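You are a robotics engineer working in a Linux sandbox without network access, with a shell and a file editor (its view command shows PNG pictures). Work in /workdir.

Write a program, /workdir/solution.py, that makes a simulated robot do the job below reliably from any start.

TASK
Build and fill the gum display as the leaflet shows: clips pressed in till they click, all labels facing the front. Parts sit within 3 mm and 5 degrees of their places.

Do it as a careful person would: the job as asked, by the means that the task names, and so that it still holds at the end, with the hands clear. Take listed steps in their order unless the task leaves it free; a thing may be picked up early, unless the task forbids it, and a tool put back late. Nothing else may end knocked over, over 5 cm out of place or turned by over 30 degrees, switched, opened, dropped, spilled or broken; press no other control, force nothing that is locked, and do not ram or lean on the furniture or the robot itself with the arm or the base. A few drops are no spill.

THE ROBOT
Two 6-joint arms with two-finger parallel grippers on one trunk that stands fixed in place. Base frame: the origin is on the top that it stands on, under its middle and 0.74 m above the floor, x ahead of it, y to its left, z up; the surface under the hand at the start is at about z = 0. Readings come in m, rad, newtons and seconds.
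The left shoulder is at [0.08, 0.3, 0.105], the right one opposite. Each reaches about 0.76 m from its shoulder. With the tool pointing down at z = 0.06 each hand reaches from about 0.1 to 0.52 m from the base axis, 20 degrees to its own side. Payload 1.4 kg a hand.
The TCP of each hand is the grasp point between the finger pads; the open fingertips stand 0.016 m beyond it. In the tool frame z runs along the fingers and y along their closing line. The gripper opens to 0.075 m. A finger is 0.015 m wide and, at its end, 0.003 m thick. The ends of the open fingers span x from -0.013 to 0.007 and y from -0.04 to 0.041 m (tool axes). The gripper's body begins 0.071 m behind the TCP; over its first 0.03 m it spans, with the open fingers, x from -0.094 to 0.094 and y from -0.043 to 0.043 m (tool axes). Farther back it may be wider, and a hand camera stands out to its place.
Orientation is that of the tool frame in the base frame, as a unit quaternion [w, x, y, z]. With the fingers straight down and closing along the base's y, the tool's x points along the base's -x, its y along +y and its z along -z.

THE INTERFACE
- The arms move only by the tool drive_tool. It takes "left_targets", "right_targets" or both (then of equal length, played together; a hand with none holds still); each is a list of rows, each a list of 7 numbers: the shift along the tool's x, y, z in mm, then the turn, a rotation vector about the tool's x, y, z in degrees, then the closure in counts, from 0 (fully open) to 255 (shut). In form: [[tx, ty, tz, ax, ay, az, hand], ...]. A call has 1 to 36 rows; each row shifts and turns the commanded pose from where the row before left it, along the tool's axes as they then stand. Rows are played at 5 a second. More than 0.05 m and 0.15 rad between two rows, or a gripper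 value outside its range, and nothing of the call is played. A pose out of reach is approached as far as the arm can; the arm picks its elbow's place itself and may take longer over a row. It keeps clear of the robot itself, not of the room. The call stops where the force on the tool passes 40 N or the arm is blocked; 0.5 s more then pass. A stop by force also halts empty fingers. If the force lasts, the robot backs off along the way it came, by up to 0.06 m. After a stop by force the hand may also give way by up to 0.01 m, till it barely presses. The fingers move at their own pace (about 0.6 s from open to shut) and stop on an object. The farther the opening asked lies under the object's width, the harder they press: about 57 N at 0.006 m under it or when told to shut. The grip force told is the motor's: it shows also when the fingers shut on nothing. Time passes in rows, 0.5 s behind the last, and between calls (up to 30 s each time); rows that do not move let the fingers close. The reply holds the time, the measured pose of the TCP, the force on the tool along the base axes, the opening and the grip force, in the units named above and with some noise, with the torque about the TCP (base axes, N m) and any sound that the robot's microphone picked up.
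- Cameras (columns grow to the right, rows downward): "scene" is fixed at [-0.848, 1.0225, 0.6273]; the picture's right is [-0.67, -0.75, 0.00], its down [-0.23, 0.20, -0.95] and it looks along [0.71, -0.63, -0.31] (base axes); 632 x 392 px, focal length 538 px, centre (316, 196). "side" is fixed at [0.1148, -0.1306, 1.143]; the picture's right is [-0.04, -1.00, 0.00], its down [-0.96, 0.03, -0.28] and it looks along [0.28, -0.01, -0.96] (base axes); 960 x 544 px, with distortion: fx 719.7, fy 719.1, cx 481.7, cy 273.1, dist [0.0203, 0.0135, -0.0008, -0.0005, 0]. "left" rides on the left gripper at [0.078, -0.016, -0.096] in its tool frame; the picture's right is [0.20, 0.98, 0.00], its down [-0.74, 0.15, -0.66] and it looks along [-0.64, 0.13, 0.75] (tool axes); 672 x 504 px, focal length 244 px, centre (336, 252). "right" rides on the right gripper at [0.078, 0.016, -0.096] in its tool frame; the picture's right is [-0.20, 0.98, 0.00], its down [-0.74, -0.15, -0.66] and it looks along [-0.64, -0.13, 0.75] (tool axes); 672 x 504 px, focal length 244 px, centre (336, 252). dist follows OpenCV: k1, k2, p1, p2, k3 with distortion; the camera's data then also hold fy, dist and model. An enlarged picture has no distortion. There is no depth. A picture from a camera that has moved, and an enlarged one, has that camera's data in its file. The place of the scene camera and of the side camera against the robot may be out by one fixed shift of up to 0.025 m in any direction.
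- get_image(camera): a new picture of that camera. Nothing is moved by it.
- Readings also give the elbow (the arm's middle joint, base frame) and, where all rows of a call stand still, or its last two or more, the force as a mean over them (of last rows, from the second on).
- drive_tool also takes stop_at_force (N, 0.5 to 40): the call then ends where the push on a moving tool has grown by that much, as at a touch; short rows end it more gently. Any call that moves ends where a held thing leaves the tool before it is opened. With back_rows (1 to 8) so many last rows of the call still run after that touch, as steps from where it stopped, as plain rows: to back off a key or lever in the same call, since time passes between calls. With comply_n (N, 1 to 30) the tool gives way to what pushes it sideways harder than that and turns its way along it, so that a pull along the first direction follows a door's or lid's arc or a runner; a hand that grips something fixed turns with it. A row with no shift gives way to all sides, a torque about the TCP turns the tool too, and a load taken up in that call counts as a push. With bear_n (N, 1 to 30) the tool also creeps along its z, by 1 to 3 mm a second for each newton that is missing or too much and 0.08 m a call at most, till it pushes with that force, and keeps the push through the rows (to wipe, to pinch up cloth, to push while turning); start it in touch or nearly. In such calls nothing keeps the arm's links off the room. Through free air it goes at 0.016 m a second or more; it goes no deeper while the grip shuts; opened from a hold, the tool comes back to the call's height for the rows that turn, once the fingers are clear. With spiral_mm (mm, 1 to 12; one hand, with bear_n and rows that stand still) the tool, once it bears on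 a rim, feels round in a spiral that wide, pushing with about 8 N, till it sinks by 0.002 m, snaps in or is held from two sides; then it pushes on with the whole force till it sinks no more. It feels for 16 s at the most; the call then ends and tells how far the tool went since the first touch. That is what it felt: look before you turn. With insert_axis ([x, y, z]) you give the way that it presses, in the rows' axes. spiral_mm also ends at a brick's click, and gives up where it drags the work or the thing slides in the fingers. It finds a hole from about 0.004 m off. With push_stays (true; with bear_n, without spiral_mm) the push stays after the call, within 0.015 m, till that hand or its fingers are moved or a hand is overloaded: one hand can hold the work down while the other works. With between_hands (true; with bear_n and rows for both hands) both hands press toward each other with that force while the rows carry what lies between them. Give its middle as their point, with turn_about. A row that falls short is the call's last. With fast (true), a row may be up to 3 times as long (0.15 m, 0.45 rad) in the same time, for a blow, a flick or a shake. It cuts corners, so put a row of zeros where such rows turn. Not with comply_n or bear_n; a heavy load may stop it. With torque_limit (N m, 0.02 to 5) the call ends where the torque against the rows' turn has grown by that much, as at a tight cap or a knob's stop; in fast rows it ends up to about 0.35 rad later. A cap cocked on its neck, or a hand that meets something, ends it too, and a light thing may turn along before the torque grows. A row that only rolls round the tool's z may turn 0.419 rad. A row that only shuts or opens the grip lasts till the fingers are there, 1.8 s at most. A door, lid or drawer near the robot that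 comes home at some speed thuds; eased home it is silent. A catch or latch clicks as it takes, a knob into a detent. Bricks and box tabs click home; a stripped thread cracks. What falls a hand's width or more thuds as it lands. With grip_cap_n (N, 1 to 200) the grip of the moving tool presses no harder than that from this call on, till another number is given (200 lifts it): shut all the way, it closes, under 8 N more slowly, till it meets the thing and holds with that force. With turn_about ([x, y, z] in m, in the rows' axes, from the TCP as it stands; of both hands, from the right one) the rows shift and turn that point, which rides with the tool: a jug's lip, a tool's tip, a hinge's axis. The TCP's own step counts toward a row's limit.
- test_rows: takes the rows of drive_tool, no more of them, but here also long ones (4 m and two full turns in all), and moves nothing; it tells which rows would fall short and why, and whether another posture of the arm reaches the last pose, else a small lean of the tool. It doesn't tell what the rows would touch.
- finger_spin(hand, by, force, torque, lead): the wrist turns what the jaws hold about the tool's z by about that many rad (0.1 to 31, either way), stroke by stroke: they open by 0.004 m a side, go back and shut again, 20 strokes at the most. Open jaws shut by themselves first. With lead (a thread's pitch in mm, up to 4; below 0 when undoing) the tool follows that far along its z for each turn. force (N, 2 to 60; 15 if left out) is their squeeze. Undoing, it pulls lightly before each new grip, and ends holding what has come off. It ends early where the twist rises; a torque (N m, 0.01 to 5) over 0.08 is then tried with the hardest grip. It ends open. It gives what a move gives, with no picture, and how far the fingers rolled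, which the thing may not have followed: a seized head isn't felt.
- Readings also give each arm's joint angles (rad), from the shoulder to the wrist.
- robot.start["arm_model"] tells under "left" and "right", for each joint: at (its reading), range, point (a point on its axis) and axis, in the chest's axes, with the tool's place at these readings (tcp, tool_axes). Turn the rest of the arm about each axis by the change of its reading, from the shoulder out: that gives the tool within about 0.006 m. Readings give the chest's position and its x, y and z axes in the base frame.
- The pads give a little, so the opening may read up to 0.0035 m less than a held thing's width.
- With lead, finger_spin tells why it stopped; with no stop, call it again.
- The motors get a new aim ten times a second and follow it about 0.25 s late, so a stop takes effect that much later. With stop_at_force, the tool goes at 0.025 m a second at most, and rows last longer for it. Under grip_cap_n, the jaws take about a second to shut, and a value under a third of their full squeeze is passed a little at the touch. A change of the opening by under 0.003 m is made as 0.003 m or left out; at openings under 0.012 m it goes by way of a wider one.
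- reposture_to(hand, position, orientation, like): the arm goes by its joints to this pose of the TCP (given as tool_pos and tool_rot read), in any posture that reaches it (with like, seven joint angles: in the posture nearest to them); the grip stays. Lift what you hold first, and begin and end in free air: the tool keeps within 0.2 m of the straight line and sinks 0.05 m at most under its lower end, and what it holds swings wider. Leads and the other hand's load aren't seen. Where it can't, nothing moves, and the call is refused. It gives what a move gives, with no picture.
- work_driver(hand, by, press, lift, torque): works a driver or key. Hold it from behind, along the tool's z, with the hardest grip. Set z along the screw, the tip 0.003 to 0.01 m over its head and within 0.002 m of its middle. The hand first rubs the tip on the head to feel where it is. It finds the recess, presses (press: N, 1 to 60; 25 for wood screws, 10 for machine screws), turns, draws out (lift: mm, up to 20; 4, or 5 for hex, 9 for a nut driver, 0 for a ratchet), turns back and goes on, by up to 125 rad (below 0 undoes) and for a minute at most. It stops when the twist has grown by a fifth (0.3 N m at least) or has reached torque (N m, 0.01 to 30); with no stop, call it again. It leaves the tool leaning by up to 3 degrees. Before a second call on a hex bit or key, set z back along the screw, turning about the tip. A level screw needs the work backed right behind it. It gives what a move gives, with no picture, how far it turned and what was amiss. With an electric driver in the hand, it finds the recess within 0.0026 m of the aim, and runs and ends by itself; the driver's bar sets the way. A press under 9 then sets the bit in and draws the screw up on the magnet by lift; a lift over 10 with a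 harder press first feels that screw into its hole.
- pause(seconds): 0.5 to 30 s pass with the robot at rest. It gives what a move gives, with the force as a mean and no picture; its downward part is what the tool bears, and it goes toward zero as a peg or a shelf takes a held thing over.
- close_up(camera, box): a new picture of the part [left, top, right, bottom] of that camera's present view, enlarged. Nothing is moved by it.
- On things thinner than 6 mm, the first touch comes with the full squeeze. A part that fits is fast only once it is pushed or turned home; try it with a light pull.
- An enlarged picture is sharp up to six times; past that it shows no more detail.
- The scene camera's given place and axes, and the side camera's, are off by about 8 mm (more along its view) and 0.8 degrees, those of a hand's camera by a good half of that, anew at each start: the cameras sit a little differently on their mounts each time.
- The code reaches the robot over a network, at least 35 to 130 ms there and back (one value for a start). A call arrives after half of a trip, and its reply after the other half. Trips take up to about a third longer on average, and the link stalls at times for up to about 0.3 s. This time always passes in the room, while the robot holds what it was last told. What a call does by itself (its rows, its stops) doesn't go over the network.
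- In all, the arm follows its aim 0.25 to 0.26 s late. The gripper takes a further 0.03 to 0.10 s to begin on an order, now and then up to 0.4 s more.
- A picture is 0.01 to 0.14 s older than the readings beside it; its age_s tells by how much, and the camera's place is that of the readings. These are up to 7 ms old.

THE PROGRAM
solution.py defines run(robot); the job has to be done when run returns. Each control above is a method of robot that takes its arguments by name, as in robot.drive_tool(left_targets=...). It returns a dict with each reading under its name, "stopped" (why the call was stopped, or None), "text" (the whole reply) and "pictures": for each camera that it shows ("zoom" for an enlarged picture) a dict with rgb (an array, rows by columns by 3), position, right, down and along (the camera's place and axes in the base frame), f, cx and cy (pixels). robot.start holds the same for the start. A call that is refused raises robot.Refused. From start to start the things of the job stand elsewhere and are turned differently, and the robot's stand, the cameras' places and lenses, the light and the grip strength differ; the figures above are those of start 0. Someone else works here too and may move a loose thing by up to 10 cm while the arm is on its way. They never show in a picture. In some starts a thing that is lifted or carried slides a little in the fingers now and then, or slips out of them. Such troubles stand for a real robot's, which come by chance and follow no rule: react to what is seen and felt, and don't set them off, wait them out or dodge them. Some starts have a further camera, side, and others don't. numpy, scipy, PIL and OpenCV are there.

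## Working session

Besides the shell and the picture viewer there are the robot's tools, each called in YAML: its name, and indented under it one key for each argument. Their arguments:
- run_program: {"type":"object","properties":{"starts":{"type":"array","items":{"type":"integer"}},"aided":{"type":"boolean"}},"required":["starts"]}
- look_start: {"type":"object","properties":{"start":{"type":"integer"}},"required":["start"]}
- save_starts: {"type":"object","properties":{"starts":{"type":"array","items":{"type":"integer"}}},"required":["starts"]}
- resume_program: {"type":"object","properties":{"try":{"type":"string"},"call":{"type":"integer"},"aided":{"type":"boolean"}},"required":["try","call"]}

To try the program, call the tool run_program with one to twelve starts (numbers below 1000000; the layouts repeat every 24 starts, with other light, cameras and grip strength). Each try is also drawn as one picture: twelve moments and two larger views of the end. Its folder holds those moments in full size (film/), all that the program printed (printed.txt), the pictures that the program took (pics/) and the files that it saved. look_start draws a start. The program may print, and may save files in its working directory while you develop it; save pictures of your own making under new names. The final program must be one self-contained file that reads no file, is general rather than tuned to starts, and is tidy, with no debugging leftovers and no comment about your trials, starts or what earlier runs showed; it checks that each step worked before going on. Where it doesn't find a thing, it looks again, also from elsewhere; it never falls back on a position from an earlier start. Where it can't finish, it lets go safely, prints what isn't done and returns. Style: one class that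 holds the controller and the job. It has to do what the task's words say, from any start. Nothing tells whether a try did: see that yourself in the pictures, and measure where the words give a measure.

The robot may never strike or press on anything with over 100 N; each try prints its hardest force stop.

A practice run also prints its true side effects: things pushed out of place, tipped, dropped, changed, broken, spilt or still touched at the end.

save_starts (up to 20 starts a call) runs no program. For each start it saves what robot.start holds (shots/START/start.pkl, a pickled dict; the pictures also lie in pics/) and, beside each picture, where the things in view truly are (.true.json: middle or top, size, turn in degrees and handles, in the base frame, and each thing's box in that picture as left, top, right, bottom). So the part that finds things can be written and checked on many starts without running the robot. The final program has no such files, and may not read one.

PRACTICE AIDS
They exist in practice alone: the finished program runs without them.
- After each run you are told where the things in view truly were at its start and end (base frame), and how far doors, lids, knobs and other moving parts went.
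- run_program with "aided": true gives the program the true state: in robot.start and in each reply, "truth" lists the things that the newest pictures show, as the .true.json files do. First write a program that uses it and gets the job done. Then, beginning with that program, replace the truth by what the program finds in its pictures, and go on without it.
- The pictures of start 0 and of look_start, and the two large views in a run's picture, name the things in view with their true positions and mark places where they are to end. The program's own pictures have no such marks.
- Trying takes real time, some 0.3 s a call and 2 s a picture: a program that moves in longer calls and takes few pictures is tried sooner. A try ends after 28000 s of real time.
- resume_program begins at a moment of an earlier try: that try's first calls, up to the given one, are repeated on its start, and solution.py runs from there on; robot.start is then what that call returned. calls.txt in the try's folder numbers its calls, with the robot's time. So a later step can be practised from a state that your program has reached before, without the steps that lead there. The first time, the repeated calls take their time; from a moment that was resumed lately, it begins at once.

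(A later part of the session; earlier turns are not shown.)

```bash
cd /workdir; for d in $(ls -dv runs/029_*); do echo $d $(tail -1 $d/printed.txt | cut -c1-60); grep -E 'FORCED|TROUBLE|SEARCH' $d/log.txt | grep -v 'forced drop' | sed -E 's/ [0-9]+s / /; s/TROUBLE (the )?//; s/FORCED //; s/advance //' | cut -c1-75 | head -16 | paste -sd'|'; done
```

```text
runs/029_start25 The display is built and filled.
136 DROP divider 1 (158,0,48 y-48 t92)|404 DROP pusher 5 (376,30,80 y-57 t14)|453 SEARCH pusher [369.7 30.5 0.0] ['(377,100,10 y-112 t82)']|663 DROP rail 3 (234,15,71 y62 t36)|846 DROP mint ticket 3 (240,7,71 y-97 t16)|1313 DROP strawberry pot 0 (154,-409,65 y33 t5)|1360 SEARCH strawberry pot [152.9 -404.4 0.0] ['(132,-399,0 y33 t0)']
runs/029_start26 Not done: mint pot, sign (no mint pot is in sight).
81 DROP divider 1 (350,546,73 y-13 t97)|431 DROP pusher 2 (468,447,77 y73 t82)|790 DROP rail 0 (230,37,132 y133 t40)|1147 DROP mint pot 2 (397,72,59 y147 t1)|1337 mint pot is not where it was pick inspect|1381 SEARCH mint pot [351.8 -455.1 0.0] []|1387 SEARCH mint pot [584.9 -18.6 0.0] []|1395 SEARCH mint pot [415.5 197.0 0.0] []|1395 no mint pot is in sight pick|1439 SEARCH mint pot [351.8 -455.1 0.0] []|1445 SEARCH mint pot [584.9 -18.6 0.0] []|1453 SEARCH mint pot [416.1 197.0 0.0] []|1537 SEARCH mint pot [351.8 -455.1 0.0] []|1545 SEARCH mint pot [416.2 197.9 0.0] []|1609 SEARCH mint pot [351.8 -455.1 0.0] []|1617 SEARCH mint pot [416.2 197.9 0.0] []
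runs/029_start28 Not done: sign (no sign is in sight).
475 DROP pusher 2 (348,44,98 y-44 t0)|667 DROP rail 5 (403,33,174 y-95 t102)|754 left arm was stopped: stopped in row 4 (left hand): the held thing left|754 left arm was stopped: stopped in row 4 (left hand): the held thing left|804 SEARCH rail [292.1 219.5 0.0] ['(291,181,22 y-8 t102)']|960 DROP mint ticket 2 (272,32,139 y-127 t44)|1169 DROP mint pot 1 (294,124,55 y46 t3)|1268 DROP strawberry pot 0 (389,59,41 y169 t0)|1634 DROP sign 2 (332,-163,52 y-165 t8)|1679 SEARCH sign [337.0 -150.7 0.0] []|1687 SEARCH sign [234.5 200.1 0.0] []|1693 SEARCH sign [303.5 256.2 0.0] []|1693 no sign is in sight pick|1737 SEARCH sign [337.0 -150.7 0.0] []|1745 SEARCH sign [252.7 218.2 0.0] []|1751 SEARCH sign [303.5 256.6 0.0] []
runs/029_start29 The display is built and filled.
135 DROP divider 2 (279,7,51 y69 t82)|367 DROP pusher 1 (199,-42,56 y-2 t81)|414 SEARCH pusher [197.6 -69.9 0.0] ['(163,-59,11 y124 t89)']|652 DROP rail 5 (361,-108,95 y39 t0)|699 SEARCH rail [361.4 -108.7 0.0] ['(372,-69,9 y53 t6)']|1000 DROP strawberry ticket 5 (282,-85,78 y62 t0)|1387 DROP sign 2 (428,42,59 y-91 t35)|1390 sign has slipped lift measure_load|1413 sign has slipped insert gauge measure_load|1413 sign has slipped seat attempt insert gauge measure_load|1420 sign has slipped lift measure_load
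runs/029_start30 Not done: sign (no sign is in sight).
80 DROP divider 1 (278,-179,46 y-54 t95)|652 DROP mint ticket 5 (315,-219,79 y135 t81)|978 right arm was stopped: stopped in row 1 (right hand): the held thing le|1137 DROP strawberry pot 2 (279,-35,69 y114 t3)|1207 lemon pot cannot be got at pick|1228 DROP strawberry pot 2 (211,-121,42 y-91 t0)|1405 DROP sign 2 (474,-576,82 y-159 t2)|1452 SEARCH sign [473.8 -573.7 0.0] []|1458 SEARCH sign [343.6 -163.7 0.0] []|1464 SEARCH sign [343.6 -254.6 0.0] []|1470 SEARCH sign [407.2 -232.0 0.0] []|1470 no sign is in sight pick|1516 SEARCH sign [473.8 -573.7 0.0] []|1522 SEARCH sign [343.6 -181.9 0.0] []|1528 SEARCH sign [434.6 -527.4 0.0] []|1534 SEARCH sign [407.7 -231.3 0.0] []
runs/029_start33 Not done: mint ticket, mint pot, strawberry pot, lemon pot,
141 DROP divider 3 (393,250,42 y-178 t92)|581 DROP rail 5 (273,175,58 y132 t90)|629 rail is not where it should be pick grasp|791 DROP strawberry ticket 2 (493,-354,94 y-2 t101)
runs/029_start34 The display is built and filled.
114 DROP divider 4 (240,63,46 y-78 t95)|674 DROP lemon ticket 2 (412,-378,108 y-113 t101)|1021 DROP lemon pot 2 (372,-316,53 y71 t4)|1078 DROP lemon pot 4 (345,-361,44 y-78 t70)
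runs/029_start37 Not done: sign (no sign is in sight).
934 DROP strawberry pot 4 (381,-206,87 y-122 t0)|990 DROP strawberry pot 5 (315,-54,87 y84 t0)|1037 SEARCH strawberry pot [317.7 -53.1 0.0] ['(250,-76,24 y-19 t89)']|1370 DROP sign 3 (344,-31,140 y-80 t25)|1417 SEARCH sign [335.5 -67.9 0.0] []|1423 SEARCH sign [307.3 -127.3 0.0] []|1431 SEARCH sign [325.4 18.2 0.0] []|1439 SEARCH sign [379.8 -55.5 0.0] []|1453 sign is not where it was pick inspect|1501 SEARCH sign [805.9 174.3 0.0] []|1509 SEARCH sign [325.4 0.0 0.0] []|1515 SEARCH sign [307.3 -127.3 0.0] []|1521 SEARCH sign [379.8 -55.9 0.0] []|1521 no sign is in sight pick|1569 SEARCH sign [805.9 174.3 0.0] []|1577 SEARCH sign [307.3 -109.1 0.0] []
runs/029_start41 The display is built and filled.
469 DROP rail 0 (339,385,38 y-17 t101)|672 rail does not go into its place insert|672 rail does not go into its place seat attempt insert|681 right arm was stopped: row 7 (row 7: the arm would meet the other arm; |750 DROP mint ticket 3 (362,-217,53 y77 t97)|1022 DROP mint pot 3 (391,-77,99 y24 t1)|1069 SEARCH mint pot [391.5 -76.5 0.0] ['(580,-121,24 y4 t89)']|1131 DROP strawberry pot 4 (386,-104,75 y1 t0)|1178 SEARCH strawberry pot [387.5 -104.3 0.0] ['(448,-109,23 y-71 t89)']
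runs/029_start45 Not done: lemon pot, mint pot, strawberry pot, lemon pot, si
296 DROP pusher 0 (304,67,84 y-30 t45)|864 DROP lemon ticket 3 (261,-55,56 y156 t30)|980 DROP mint pot 4 (412,-242,81 y94 t0)|1027 SEARCH mint pot [413.9 -242.1 0.0] ['(422,-280,35 y104 t89)']|1030 mint pot cannot be got at pick|1037 mint pot cannot be got at pick|1109 DROP lemon pot 0 (476,-361,40 y67 t1)|1204 right arm cannot reach insert lower settle slide posture|1204 right arm cannot reach seat attempt insert lower settle slide posture|1215 right arm was stopped: row 34 (row 34: the arm would meet the other ar|1344 right arm cannot reach insert lower settle slide posture|1344 right arm cannot reach seat attempt insert lower settle slide posture|1396 right arm was stopped: stopped in row 5 (right hand): the held thing l|1396 right arm was stopped: stopped in row 5 (right hand): the held thing l
runs/029_start46 Not done: sign (no sign is in sight).
133 DROP divider 4 (325,-78,89 y-33 t70)|359 DROP pusher 4 (345,18,102 y-12 t39)|918 DROP lemon ticket 0 (428,-30,88 y-41 t44)|965 SEARCH lemon ticket [418.0 -32.9 0.0] ['(467,32,5 y-72 t98)']|1218 DROP strawberry pot 3 (429,-425,102 y-131 t10)|1275 DROP strawberry pot 3 (442,-489,186 y54 t70)|1486 DROP sign 2 (518,-525,92 y-157 t7)|1533 SEARCH sign [511.9 -516.5 0.0] []|1539 SEARCH sign [361.8 -254.6 0.0] []|1547 SEARCH sign [816.5 218.2 0.0] []|1555 SEARCH sign [420.3 -206.4 0.0] []|1555 no sign is in sight pick|1601 SEARCH sign [511.9 -516.5 0.0] []|1607 SEARCH sign [361.8 -254.6 0.0] []|1615 SEARCH sign [816.5 200.1 0.0] []|1623 SEARCH sign [421.3 -208.6 0.0] []
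runs/029_start47 The display is built and filled.
199 DROP divider 2 (343,-146,75 y32 t19)|252 divider is not where it should be pick grasp|460 DROP pusher 3 (301,-46,70 y-98 t2)|654 DROP rail 0 (231,-69,108 y26 t38)|984 DROP lemon ticket 0 (255,47,104 y-6 t55)|1138 DROP strawberry pot 2 (384,-473,101 y60 t10)|1185 SEARCH strawberry pot [379.5 -469.2 0.0] ['(374,-521,20 y42 t89)']|1342 DROP mint pot 0 (432,-466,58 y-170 t1)
```

```bash
cd /workdir && ls && ls runs | tail -30 && wc -l src/*.py && cat mk.sh lg.sh
```

```text
arms.pkl
ba.py
basefit.pkl
basefit.py
cal.pkl
cases_base.pkl
cases_divider.pkl
cases_pot.pkl
cases_pot2.pkl
cases_pusher.pkl
cases_rail.pkl
cases_sign.pkl
cases_ticket.pkl
ck.py
data.py
dump.py
dv.py
ed.py
found.pkl
fr.py
grect.py
kb.pkl
kb.py
kb2.py
kb3.py
kin0.py
kinfit.py
lg.sh
map.py
mk.sh
mont.py
old
pb.py
pics
ps.py
ps2.py
ps3.py
ps4.py
ps5.py
ps6.py
rect.py
rp.py
runs
sg.py
shots
sim.py
sm.py
solution.py
src
start0
t1.py
t10.py
t11.py
t12.py
t2.py
t3.py
t4.py
t5.py
t6.py
t7.py
t8.py
t9.py
t_mount.py
tab.py
tl.py
tr.py
tune.py
v
worlds
026_start24
026_start27
026_start34
026_start35
026_start36
026_start38
026_start39
026_start40
026_start42
026_start43
026_start44
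026_start46
027_start34
028_start35
028_start38
028_start39
028_start40
028_start42
029_start25
029_start26
029_start28
029_start29
029_start30
029_start33
029_start34
029_start37
029_start41
029_start45
029_start46
029_start47
   210 src/a_geo.py
   209 src/b_shapes.py
   272 src/c_vision.py
    76 src/d_cal.py
    29 src/dev.py
    40 src/e1.py
    18 src/e2.py
    18 src/e3.py
   194 src/e_space.py
   159 src/f_grips.py
   116 src/g_find.py
    74 src/h_plan.py
  1005 src/i_job.py
    47 src/kin.py
     2 src/r_all.py
     3 src/r_drop.py
     9 src/r_sign.py
     2 src/r_survey.py
    25 src/vis0.py
     9 src/x1.py
    53 src/x2.py
    23 src/x3.py
    36 src/x4.py
    21 src/x5.py
    86 src/x_exp.py
   136 src/z_dev.py
  2872 total
cat src/a_geo.py src/b_shapes.py src/c_vision.py src/g_find.py src/d_cal.py src/e_space.py src/f_grips.py src/h_plan.py src/i_job.py "$@" > ${OUT:-solution.py}
# lg.sh run from to [pattern]
awk -v a=$2 -v b=$3 '$1>=a && $1<=b' runs/$1/log.txt | grep -E "${4:-.}" | cut -d' ' -f1,3- | cut -c1-${W:-135}
```

```bash
cd /workdir && cat src/i_job.py
```

```text
# ---------------------------------------------------------------- the controller and the job

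PICTURE = np.array([672, 504])
CLEAR_VIEW = np.array([336, 125])
SURVEY = ((1.7, 0.6, -1.9, -0.35), (1.2, 0.5, -1.9, 0.7), (0.7, 0.6, -1.9), (0, 0.6, -1.9), (-0.8, 0.5, -1.9),
          (-0.9, -0.6, 1.9), (-0.1, -0.6, 1.9, 0.3), (0.5, -0.6, 1.9))
WORKSPACE = np.array([0.38, 0, 0]), (0.42, 0.9)
SHAKE = np.outer([1, -0.85, 0.7, -0.55, 0.4, -0.25, 0], [0.45, 0.75, -0.65, 0.7, 0.7, 0.6]) * DEG
GOOD_FIT = 0.55
IN_HOLDER = shift(0.004 * Z)
EMPTY = 0.6 * MM
DOUBT = 1.2 * MM
BLIND = 6 * MM
NEARLY = 4
TRIES = 9


def high_posture(hand, yaw, lean, roll, stretch=0.0):
    """A posture well above everything on the table; the right arm mirrors the left."""
    return np.array([yaw * SIDE[hand], stretch - 0.2, 1.5 - 1.2 * stretch, 1.45, lean * SIDE[hand], roll * SIDE[hand]])


class DisplayBuilder:
    """Finds the parts with the hand cameras and sets them into the display's base.

    Poses are true ones, in the base frame; an arm's q and aim are joint angles as its motors read them.
    A step that does not work out raises RuntimeError.
    """

    def __init__(self, robot):
        self.robot = robot
        self.rng = np.random.default_rng(0)
        self.kinds = make_kinds()
        self.places = make_places(self.kinds)
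        self.things = []
        self.lost = []
        self.last_seen = None
        self.base = None
        self.clicked = False
        self.trouble = None
        self.arms = {hand: Record(hand=hand, errors=np.zeros(ERROR_COUNT), root=arm_root(hand), mount=nominal_mount(hand),
                                  table=None, load=None, grip=None, asked_opening=FULL_OPENING, trim=np.zeros(6),
                                  failures=[])
                     for hand in SIDE}
        self.read(robot.start)
        for arm in self.arms.values():
            arm.aim = arm.q

    # ------------------------------------------------------------ moving

    def read(self, reply):
        self.clicked |= "snap" in str(reply.get("heard"))
        for hand, arm in self.arms.items():
            arm.joints, arm.opening = reply[hand + "_joint angles"], reply[hand + "_opening"]
            q = (np.delete(arm.joints, 2) - [0, 0, 0, 0, np.pi / 2, 0]) * np.where([1, 0, 0, 0, 1, 1], -SIDE[hand], 1)
            rounding = reply[hand + "_tool_pos"] - forward(arm_root(hand), q)[:3, 3]
            arm.q = q + np.linalg.pinv(jacobian(arm_root(hand), q)[:3]) @ rounding
            if arm.load:
                arm.load.pose = self.tool(arm) @ inv(arm.grip.pose)

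    def tool(self, arm):
        return forward(arm.root, true_joints(arm.errors, arm.q))

    def rows(self, arm, postures):
        T = forward(arm_root(arm.hand), np.r_[[arm.aim], postures])
        steps = inv(T[:-1]) @ T[1:]
        closure = np.full(len(steps), 255 * np.clip(1 - arm.asked_opening / FULL_OPENING, 0, 1))
        return {arm.hand + "_targets": np.c_[steps[:, :3, 3] / MM, rotvec(steps[:, :3, :3]) / DEG, closure].tolist()}

    def drive(self, arm, postures):
        """Plays a row for each posture."""
        for chunk in np.array_split(postures.clip(JOINT_LOW, JOINT_HIGH), (len(postures) + 35) // 36):
            reply = self.robot.drive_tool(**self.rows(arm, chunk))
            self.read(reply)
            arm.aim = chunk[-1]
            halt = reply["stopped"] or next((reply[key] for key in reply if "out of reach" in key), None)
            if halt:
                arm.aim, arm.trim = arm.q, np.zeros(6)
                self.attempt(self.anchor, arm)
                raise RuntimeError(f"the {arm.hand} arm was stopped: {halt}")

    def anchor(self, arm):
        """Sets an arm's commanded pose outright; rows only move it on, so that it drifts."""
        T = forward(arm_root(arm.hand), arm.aim)
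        quaternion = np.roll(Rotation.from_matrix(T[:3, :3]).as_quat(), 1)
        self.read(self.robot.reposture_to(hand=arm.hand, position=T[:3, 3].tolist(),
                                          orientation=quaternion.tolist(), like=arm.joints))

    def set_opening(self, arm, opening):
        arm.asked_opening = opening
        self.drive(arm, arm.aim[None])

    def other_things(self, *spared):
        return [thing for thing in self.things if not any(thing is each for each in spared)]

    def space(self, arm, opening, ignored=(), load=(), other=None):
        offset, obstacles = arm.errors[:6] * ERROR_SPREAD[:6], FIXTURES + obstacles_of(self.other_things(*ignored))
        return Record(root=arm.root, tool=tool_balls(opening, load), obstacles=obstacles, other=other, floor=0.0,
                      low=JOINT_LOW + offset + 0.02, high=JOINT_HIGH + offset - 0.02)

    def present_space(self, arm):
        other = self.arms[OTHER[arm.hand]]
        load = apply(inv(arm.grip.pose), arm.load.kind.points) if arm.load else ()
        balls = arm_balls(other.root, true_joints(other.errors, other.q), tool_balls(other.opening))
        return self.space(arm, max(arm.opening, arm.asked_opening), [arm.load], load, balls * [1, 1, 1, 1.2])

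    def posture(self, arm, T):
        """The readings at which the tool has these poses."""
        q = read_joints(arm.errors, inverse(arm.root, T))
        if (slack(q) < -0.01).any():
            raise RuntimeError(f"the {arm.hand} arm cannot reach")
        return q.clip(JOINT_LOW, JOINT_HIGH)

    def travel(self, arm, q):
        """Goes to a posture by a way that keeps clear of everything known."""
        path = find_path(self.present_space(arm), *true_joints(arm.errors, np.array([arm.q, q])), self.rng)
        if not path:
            raise RuntimeError(f"no free way for the {arm.hand} arm")
        arm.trim = np.zeros(6)
        self.drive(arm, paced([arm.aim, *read_joints(arm.errors, np.array(path[1:]))]))

    def slide(self, arm, T, gain=0.0, shake=0.0, step=0.015):
        """Goes straight to a pose.

        The gain is the share of the arm's present lag that is made up for, short of bearing down hard.
        A fading shake at the end overcomes friction.
        """
        down = lean_per_newton(arm.root, arm.q, FINGER_TIP * Z)
        trim = arm.trim + gain * (arm.aim - arm.trim - arm.q)
        push = dot(trim * JOINT_STIFFNESS, down) / dot(down * JOINT_STIFFNESS, down)
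        arm.trim = trim - max(push - 10, 0) * down
        start = self.tool(arm)
        way = gap(T, start)
        poses = nudge(start, np.linspace(0 * way, way, int(norm(way[:3]) / 0.012) + 2)[1:])
        rows = paced([arm.aim, *self.posture(arm, poses) + arm.trim], step)
        self.drive(arm, np.r_[rows, rows[-1] + shake * SHAKE] if shake else rows)

    def settle(self, arm, T, points, tolerance, gains, shake=0.0):
        """Goes to a pose until the given points of the tool are within a tolerance (x, y, z) of their places."""
        for gain in gains:
            self.slide(arm, T, gain, shake)
            if norm((apply(self.tool(arm), points) - apply(T, points)) / tolerance).max() < 1:
                break

    def press(self, arm, T, force):
        """Bears down on the held part with the tool at pose T, rocking it a little."""
        q = self.posture(arm, T)
        aim = q + arm.trim + force * lean_per_newton(arm.root, q, inv(arm.grip.pose)[:3, 3])
        ways = self.rng.choice([-1, 1], 3)[[0, 1, 1, 1, 0, 2]]
        self.drive(arm, np.r_[paced([arm.aim, aim], 0.008), aim + ways * SHAKE * (force / 22 + 0.7)])

    def park(self, arm):
        q = high_posture(arm.hand, 1.0, 0, 0)
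        if stride(arm.aim, q) > 0.01:
            self.travel(arm, q)
            self.attempt(self.anchor, arm)

    def make_way(self, arm):
        other = self.arms[OTHER[arm.hand]]
        if not other.load:
            self.park(other)

    # ------------------------------------------------------------ seeing

    def look(self, arm, around=None):
        """A picture from the hand's camera, enlarged round the given points if there are any."""
        if around is None:
            picture = self.robot.get_image(camera=arm.hand)["pictures"][arm.hand]
        else:
            pixels = project(arm.lens, apply(inv(self.tool(arm) @ arm.mount), around)).clip(0, PICTURE)
            size = PICTURE * np.clip(((np.ptp(pixels, axis=0) + 50) / PICTURE).max(), 0.2, 1)
            corner = ((pixels.min(0) + pixels.max(0) - size) / 2).clip(0, PICTURE - size)
            picture = self.robot.close_up(camera=arm.hand, box=np.r_[corner, corner + size].tolist())["pictures"]["zoom"]
        axes = Rotation.from_matrix(np.c_[picture["right"], picture["down"], picture["along"]]).as_matrix()
        other = self.arms[OTHER[arm.hand]]
        view = Record(rgb=np.uint8(picture["rgb"]), focal=picture["f"], hand=arm.hand, opening=arm.opening,
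                      centre=np.array([picture["cx"], picture["cy"]]) - 0.5, maps={},
                      q=inverse(arm_root(arm.hand), pose(axes, picture["position"]) @ inv(nominal_mount(arm.hand))),
                      other=(other, other.q, other.opening))
        if around is None:
            arm.lens = Record(focal=view.focal, centre=view.centre)
        return self.placed_view(view)

    def placed_view(self, view):
        """Gives a view its camera's pose and the robot's solids, by what is now known of the arms' errors."""
        arm = self.arms[view.hand]
        view.tool = forward(arm.root, true_joints(arm.errors, view.q))
        view.pose = view.tool @ arm.mount
        view.robot = [apply(*solid) for solid in ROBOT_SOLIDS]
        view.robot += arm_solids(arm, view.q, view.opening, ()) + arm_solids(*view.other)
        if arm.table is not None:
            view.table = exposed(arm.table, view.rgb)
        return view

    def cover(self, views, *spared):
        """Hides the robot (1) and the known things (2) from the search for silhouettes."""
        solids = [apply(thing.pose, solid) for thing in self.other_things(*spared) for solid in thing.kind.shape.solids]
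        for view in views:
            view.covered = paint(view, view.robot) + 2 * paint(view, solids)

    def unlike(self, kind):
        """The known things that cannot be mistaken for a part of this kind."""
        return [thing for thing in self.things if thing is self.base or kind.colour not in (thing.kind.colour, "white")]

    def hiders(self, thing, solids):
        """Half spaces of these solids of the robot and of all things but one."""
        hulls = [half_spaces(solid / MM) for solid in solids]
        return hulls + [hull @ inv(t.pose) for t in self.other_things(thing) for hull in t.kind.shape.hulls]

    def blockers(self, view, thing):
        """Half spaces of the solids that may hide part of a thing in a view."""
        points = apply(thing.pose, thing.kind.points)
        return [hull - [0, 0, 0, 1.5 * MM] for hull in self.hiders(thing, view.robot)
                if behind(hull, view.pose[:3, 3], points, 0.02).any()]

    def fit(self, view, thing, prior, guesses=None):
        """The best fit of a thing's edges to a view, begun at its known pose or at each of the guesses."""
        kind, fits, blockers = thing.kind, [], self.blockers(view, thing)
        view = with_edges(view, "dark" if kind.name == "base" else kind.colour)
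        for guess in [thing.pose] * 2 if guesses is None else guesses:
            found = search(kind.shape, guess, prior, view, blockers, self.rng)
            if kind.is_pot and guesses is not None:
                guess, found = [guess, found] @ label_turn(found, view, kind.colour, blockers)
            fits.append(refine(kind.shape, found, guess, 4 * prior, view, blockers))
        return max(fits, key=lambda fit: fit.quality)

    def fit_tumbled(self, views, thing):
        """The best fit, to the last of these views, of a part that lies near its known place at any angle.

        Its quality is marked down unless all views show the part's colour there, and the part rests on something.
        """
        self.cover(views, thing, *self.unlike(thing.kind))
        scores, poses = tumbled(thing.kind, views, centre_of(thing), self.rng)
        fit = self.fit(views[-1], thing, spread(4, 6), likeliest(scores, poses, 12))
        found = Record(kind=thing.kind, pose=fit.pose)
        share = np.median([colour_share(found, view, self.hiders(thing, view.robot)) for view in views])
        free = min(self.room_for(thing, fit.pose), corners_of(found)[:, 2].min())
        fit.quality -= max(0.7 - share, 0) + 25 * max(abs(free) - 4 * MM, 0) + (scores.max() < 0.15)
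        return fit

    def measure(self, arm, thing, prior, doubts=()):
        """Where a hand's camera finds a thing, weighed against where it was expected; None if it does not show.

        Where the fit is poor it searches farther, and from the further poses given as doubts.
        """
        def merit(fit):
            step = gap(fit.pose, thing.pose, centre)
            return fit.quality - 0.012 * min(step @ np.linalg.solve(prior + 6 * fit.covariance, step), 150) ** 0.5

        view, range_, centre = self.look(arm, corners_of(thing)), 3 * prior + spread(0.7, 0.4), thing.kind.shape.centre
        fit = self.fit(view, thing, range_)
        for guesses, enough in (([thing.pose] * 5, GOOD_FIT + 0.15), (doubts, GOOD_FIT + 0.05)):
            if fit.quality < enough and len(guesses):
                wider = max((self.fit(view, thing, 9 * range_, [guess]) for guess in guesses), key=merit)
                fit = wider if merit(wider) > merit(fit) + 0.02 else fit
        if min(fit.quality, merit(fit) + 0.04) < GOOD_FIT:
            return None
        if norm(gap(fit.guess, thing.pose)) > 0.1:
            return Record(pose=fit.pose, covariance=6 * fit.covariance, moved=True)
        return weighed(fit, prior, centre)

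    def measure_load(self, arm):
        """Checks how the held part sits in the fingers."""
        tool = self.tool(arm)
        swings = self.rng.normal(0, [0.2, 0.5, 0.2], (16, 3)) @ tool[:3, :3].T
        doubts = nudge(arm.load.pose, np.c_[0 * swings, swings], apply(arm.grip.pose, 0.01 * Z))
        found = self.measure(arm, arm.load, spread([1.5, 0.5, 1.5], [1.5, 2, 1], tool[:3, :3]), doubts)
        if not found or not self.holds(arm):
            raise RuntimeError(f"the {arm.load.kind.name} has slipped")
        if found.moved:
            arm.load.pose, arm.grip.pose = found.pose, inv(found.pose) @ tool
        return found

    def against_base(self, arm, thing, found):
        """Takes an arm's own error out of a part's measured pose, by how the base looks to the same camera."""
        base = self.measure(arm, self.base, spread(2, 0.5)) or Record(pose=self.base.pose, covariance=spread(8, 1.5))
        covariance = found.covariance + carried(base.covariance, centre_of(thing) - centre_of(self.base))
        self.move_base(base.pose, 0.4)
        return Record(pose=inv(base.pose) @ found.pose, covariance=turned(covariance, self.base.pose[:3, :3].T))

    def move_base(self, seen, share):
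        """Moves the base, and what is on it, along the table by a share of the way to where it was seen."""
< truncated lines 283-717 >
...ings
        near = sorted(filter(self.on_table, self.loose()), key=lambda each: norm(centre_of(each) - centre_of(thing)))
        for each in near[:5]:
            self.things = self.other_things(each)
            freed = each is not thing and self.improvise(thing)
            self.things = things
            if freed:
                return each
        return None

    # ------------------------------------------------------------ handling the parts

    def grasp(self, arm, thing, grip, standoff=0.0):
        """Comes up to a part, looks at it once more and closes the fingers on it; less deep again if they jam."""
        arm.asked_opening = grip.width + GRIP_PLAY
        grip.pattern.cost += FAILURE_COST
        arm.failures.append(thing.pose @ grip.pose)
        self.travel(arm, self.posture(arm, thing.pose @ grip.pose @ grip.back @ shift(-standoff * Z)))
        found = self.measure(arm, thing, spread([1.8, 1.8, 1.2], [0.7, 0.7, 1]))
        if not found:
            raise RuntimeError(f"the {thing.kind.name} is not where it should be")
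        T = found.pose @ grip.pose
        self.slide(arm, T @ grip.back @ shift(0.013 * Z))
        self.settle(arm, T, np.array([FINGER_TIP * Z]), 1.2 * MM, (1, 0.6, 0.6, 0.6))
        arm.grip = Record(**{**vars(grip), "pose": aligned(inv(found.pose) @ self.tool(arm), grip, thing.kind), "faults": 0})
        self.set_opening(arm, 0)
        if standoff and arm.opening > grip.width + 2.5 * MM:
            self.set_opening(arm, grip.width + GRIP_PLAY)
            self.slide(arm, T @ shift(-0.006 * Z), shake=0.6)
            self.set_opening(arm, 0)
        if not self.holds(arm) or arm.opening > grip.width + (2.5 if grip.pattern is grip else 6) * MM:
            self.let_go(arm)
            raise RuntimeError(f"the fingers did not get the {thing.kind.name}")
        arm.load = thing
        grip.pattern.cost -= FAILURE_COST
        arm.failures.pop()

    def holds(self, arm):
        return arm.opening > max(arm.grip.width - 5 * MM, EMPTY)

    def holder(self):
        return next((arm for arm in self.arms.values() if arm.load), None)

    def let_go(self, arm, pushing=True, rocks=False):
        """Takes the push off the held part, opens, bit by bit if the part rocks, and backs away from it."""
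        arm.load, width = None, max(arm.opening, arm.grip.width)
        if pushing:
            self.drive(arm, paced([arm.aim, arm.q], 0.02))
        for play in (3.2 * MM, 6.6 * MM) if rocks else ():
            self.set_opening(arm, width + play)
            self.robot.pause(seconds=2)
        self.set_opening(arm, width + RELEASE_PLAY)
        arm.trim = np.zeros(6)
        self.slide(arm, self.tool(arm) @ arm.grip.back)

    def lift(self, arm):
        q = raised(self.present_space(arm), true_joints(arm.errors, arm.q), arm.load.kind.lift[2])
        self.settle(arm, forward(arm.root, q), np.zeros((1, 3)), 7 * MM, (0, 1, 1))
        self.measure_load(arm)

    def hand_over(self, giver, T, taker, grip):
        thing = giver.load
        self.travel(giver, self.posture(giver, T @ giver.grip.pose))
        self.measure_load(giver)
        found = self.attempt(self.go_and_see, taker, thing, []) and self.measure(taker, thing, spread(3, 1.5))
        if found:
            thing.pose, giver.grip.pose = found.pose, inv(found.pose) @ self.tool(giver)
        self.grasp(taker, thing, grip, 0.008)
        self.let_go(giver)
        self.park(giver)
        self.measure_load(taker)

    def set_down(self, arm, T):
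        thing, tool = arm.load, T @ arm.grip.pose
        self.travel(arm, self.posture(arm, shift(thing.kind.lift) @ tool))
        self.slide(arm, shift(0.008 * Z) @ tool)
        self.slide(arm, shift(-0.001 * Z) @ tool, 1.0)
        self.let_go(arm)
        thing.pose = T

    def gauge(self, arm, helper, goal):
        """How the held part stands to its goal on the base, by its own hand's camera and by the helper's.

        It tells the tool's pose with the part home, how far the corners of the part's sole are off, and how surely.
        """
        thing, sole, centre = arm.load, arm.load.kind.sole, arm.load.kind.shape.centre
        found = self.against_base(arm, thing, self.measure_load(arm))
        second = helper and self.measure(helper, thing, spread(3, 1.5))
        if second:
            found = blend(found, self.against_base(helper, thing, second), centre)
        doubts = [carried(found.covariance, goal[:3, :3] @ (corner - centre))[:2, :2].trace() for corner in sole]
        in_hand = inv(self.tool(arm)) @ self.base.pose @ found.pose
        return Record(home=self.base.pose @ goal @ inv(in_hand), sole=apply(in_hand, sole),
                      off=apply(found.pose, sole) - apply(goal, sole), doubt=max(doubts) ** 0.5)

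    def lower(self, arm, place, state):
        """Brings the held part just over its place, and then down till it has entered or touches."""
        tolerance = np.array([0.7, 0.7, 2]) * MM
        self.settle(arm, shift((place.depth + 0.003) * Z) @ state.home, state.sole, tolerance, [0.6] * 5, 0.8)
        entered = shift(max(place.depth - 0.006, 0 if place.depth else -0.002) * Z) @ state.home
        self.slide(arm, entered, step=0.004)
        if place.depth:
            self.press(arm, entered, 3)

    def press_home(self, arm, place, state):
        """Brings a part that has entered to the bottom, and a clip on till it clicks."""
        self.slide(arm, state.home, step=0.005)
        for force in PRESS_FORCES if place.clips else (4,):
            off = (apply(self.tool(arm), state.sole) - apply(state.home, state.sole)).mean(0)
            if self.clicked or norm(off[:2]) > 0.008:
                break
            self.press(arm, shift(min(off[2], 0) * Z) @ state.home, force)

    def insert(self, arm, place, goal):
        """Brings the held part into its place; the other hand's camera helps where its own sees too little."""
        thing, other, helper, before = arm.load, self.arms[OTHER[arm.hand]], None, []
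        if self.misfit(thing, place) > NEARLY:
            self.travel(arm, self.posture(arm, self.base.pose @ shift(ENTRY) @ goal @ arm.grip.pose))
        state = self.gauge(arm, helper, goal)
        for count in range(9):
            if count % 3 == 2 or state.doubt > BLIND or not before and (count or state.doubt > DOUBT):
                mouth = apply(self.base.pose @ goal, thing.kind.sole) + place.depth * Z
                helper = other if self.attempt(self.go_and_see, other, thing, before, mouth) else None
            if state.doubt < BLIND:
                self.slide(arm, shift((place.depth + 0.009) * Z) @ state.home, shake=0.8)
            blind, state = state.doubt > BLIND, self.gauge(arm, helper, goal)
            if blind or state.doubt > BLIND:
                continue
            self.lower(arm, place, state)
            state = self.gauge(arm, helper, goal)
            highest = max(place.depth - 1.5 * MM, 2.2 * MM)
            farthest = 1.1 * MM + (state.doubt if place.depth else 0.1 * MM * count)
            entered = state.off[:, 2].max() < highest and norm(state.off[:, :2]).max() < farthest
            if entered and place.depth:
                self.attempt(self.press_home, arm, place, state)
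            if self.clicked or entered and not place.clips:
                return
        arm.grip.pattern.cost += FAILURE_COST
        arm.grip.faults += 1
        raise RuntimeError(f"the {thing.kind.name} does not go into its place")

    def seat(self, arm, place, goal):
        """Sets the held part into its place and leaves it there, if it has clicked or is seen to be in."""
        thing, self.clicked = arm.load, False
        if not self.attempt(self.insert, arm, place, goal) and not self.clicked:
            raise self.trouble
        place.thing, thing.pose = thing, self.base.pose @ goal
        self.let_go(arm, not thing.kind.is_pot, thing.kind.name == "sign")
        if not place.clips:
            self.check(arm, place, 0, thing.kind.is_pot)

    # ------------------------------------------------------------ the job

    def pick(self, place):
        """Takes up the handiest part for a place or, where that cannot be got at, a neighbour that is in the way."""
        if self.lost or self.missing():
            self.look_round()
        things = [thing for thing in self.loose() if thing.kind is place.kind]
        if not things:
            raise RuntimeError(f"no {place.kind.name} is in sight")
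        plans = [(self.plan(thing, place), thing) for thing in list(filter(self.over_base, things)) or things]
        step, thing = min(plans, key=lambda item: item[0].cost if item[0] else np.inf)
        self.inspect(step.arm if step else self.nearer_arm(thing), thing)
        step = self.first_step(thing, place)
        if not step:
            thing = self.hindrance(thing)
            step = thing and self.first_step(thing, place)
        if not step:
            for arm in self.arms.values():
                arm.failures.clear()
            raise RuntimeError(f"the {place.kind.name} cannot be got at")
        self.make_way(step.arm)
        self.grasp(step.arm, thing, step.grip)
        if step.action != "seat" or self.misfit(thing, place) > NEARLY:
            self.lift(step.arm)

    def advance(self, place):
        """Takes up a part for a place, and seats it or leaves it where it can be taken better."""
        if not self.holder():
            self.pick(place)
        for _ in range(5):
            arm = self.holder()
            if not arm:
                break
            step = self.plan(arm.load, place) if arm.load.kind is place.kind else None
            if not step:
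                self.put_away(arm)
            elif step.action == "pass":
                self.hand_over(arm, step.pose, *step.taker)
            elif step.action == "rest":
                self.set_down(arm, step.pose)
            else:
                self.seat(arm, place, step.pose)

    def recover(self):
        """Gets the hands clear after a step has gone wrong; a part stays in hand unless its grip keeps failing."""
        for arm in sorted(self.arms.values(), key=lambda arm: bool(arm.load)):
            if arm.load:
                self.set_opening(arm, 0)
                if not self.holds(arm):
                    self.things, self.last_seen, arm.load = self.other_things(arm.load), centre_of(arm.load), None
            elif not arm.asked_opening:
                self.attempt(self.let_go, arm)
            if not arm.load:
                arm.asked_opening = max(arm.asked_opening, RELEASE_PLAY)
                self.park(arm)
        arm = self.holder()
        if arm:
            arm.grip.faults += 1
            self.attempt(self.lift, arm)
            if arm.grip.faults >= (9 if arm.load.kind.name == "sign" else 3):
                self.attempt(self.put_away, arm)
        self.check_base()

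    def put_away(self, arm):
        """Sets the held part down on a free spot of the table, as level as its grip allows."""
        thing, kind, count = arm.load, arm.load.kind, 8000
        where = self.rng.uniform([0.1, -0.7, 0], [0.55, 0.7, 0], (count, 3))
        lying = turn(2, self.rng.uniform(0, 2 * np.pi, count), where) @ self.rng.choice(kind.stances, count)
        tilts = self.rng.normal(0, [0.3, 0.3, 0], (count, 3)) * self.rng.integers(2, size=(count, 1))
        poses = pose(rot(tilts), where) @ shift(-where) @ lying
        poses[:, 2, 3] -= apply(poses, kind.points)[..., 2].min(1)
        hand, tools = tool_balls(arm.grip.width + GRIP_PLAY), poses @ arm.grip.pose
        costs = reach_costs(arm, tools, shift(kind.lift) @ tools, tools @ arm.grip.back) + 12 * norm(tilts)
        costs += 8 * crowding(self.room_for(thing, lying)) + 5 * abs(norm(where - centre_of(thing)) - 0.2)
        costs += 10 * (norm(where - arm.root[:3, 3]) - 0.42).clip(0) + 8 * kind.is_pot * (lying[:, 2, 2] < 0.5)
        costs[(apply(tools, hand[:, :3])[..., 2] - hand[:, 3]).min(1) < 1.2 * MM] = np.inf
        for k in np.argsort(costs)[:150]:
            if np.isfinite(costs[k]) and self.grip_costs(arm, [arm.grip], thing, poses[k]) < 3:
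                self.set_down(arm, poses[k])
                thing.pose = lying[k]
                return
        raise RuntimeError(f"there is no room to set the {kind.name} down")

    def prepare(self):
        for arm in self.arms.values():
            path = [arm.q, raised(self.space(arm, 0), arm.q, 0.07), np.r_[arm.q[0], -0.1, 1.5, 1.4, 0, arm.q[5]]]
            self.drive(arm, paced(path))
        for arm in self.arms.values():
            self.park(arm)
        views = self.survey(0.3 * bool(self.trouble))
        self.learn_cameras(views)
        self.find_base(views)
        self.find_fixtures(views)
        self.take_stock(views)
        for place in self.places:
            alike = [kind.stations for kind in self.kinds.values() if kind.stations and kind.shape is place.kind.shape]
            place.kind.stations = alike[0] if alike else make_stations(place.kind, self.arms.values(), self.rng)

    def attempt(self, step, *arguments):
        """Takes a step and tells whether it worked."""
        try:
            step(*arguments)
        except (RuntimeError, ValueError, cv2.error, self.robot.Refused) as trouble:
            self.trouble = trouble
            return False
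        return True

    def fill(self, places, lenience):
        """Fills these places row by row and looks them over; tells whether all parts then sit right."""
        while not all(place.thing for place in places):
            unfilled, holder = [place for place in places if not place.thing], self.holder()
            place = min((place for place in unfilled if place.row == unfilled[0].row),
                        key=lambda place: (bool(holder) and holder.load.kind is not place.kind, place.tries // 3))
            if place.tries == TRIES:
                return False
            place.tries += 1
            if not self.attempt(self.advance, place):
                any(self.attempt(self.recover) for _ in range(3))
            if all(place.thing for place in places):
                for place in places:
                    if not place.clips:
                        self.attempt(self.check, self.nearer_arm(self.base), place, lenience)
        return True

    def build(self):
        if any(self.attempt(self.prepare) for _ in range(3)) and self.fill(self.places[:-1], 0.15):
            self.fill(self.places, 0.4)
        for _ in range(3):
            if self.holder():
                self.attempt(self.put_away, self.holder())
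            for arm in self.arms.values():
                self.attempt(self.make_way, arm)
        undone = [place.kind.name for place in self.places if not place.thing]
        print(f"Not done: {', '.join(undone)} ({self.trouble})." if undone else "The display is built and filled.")


def run(robot):
    DisplayBuilder(robot).build()
```

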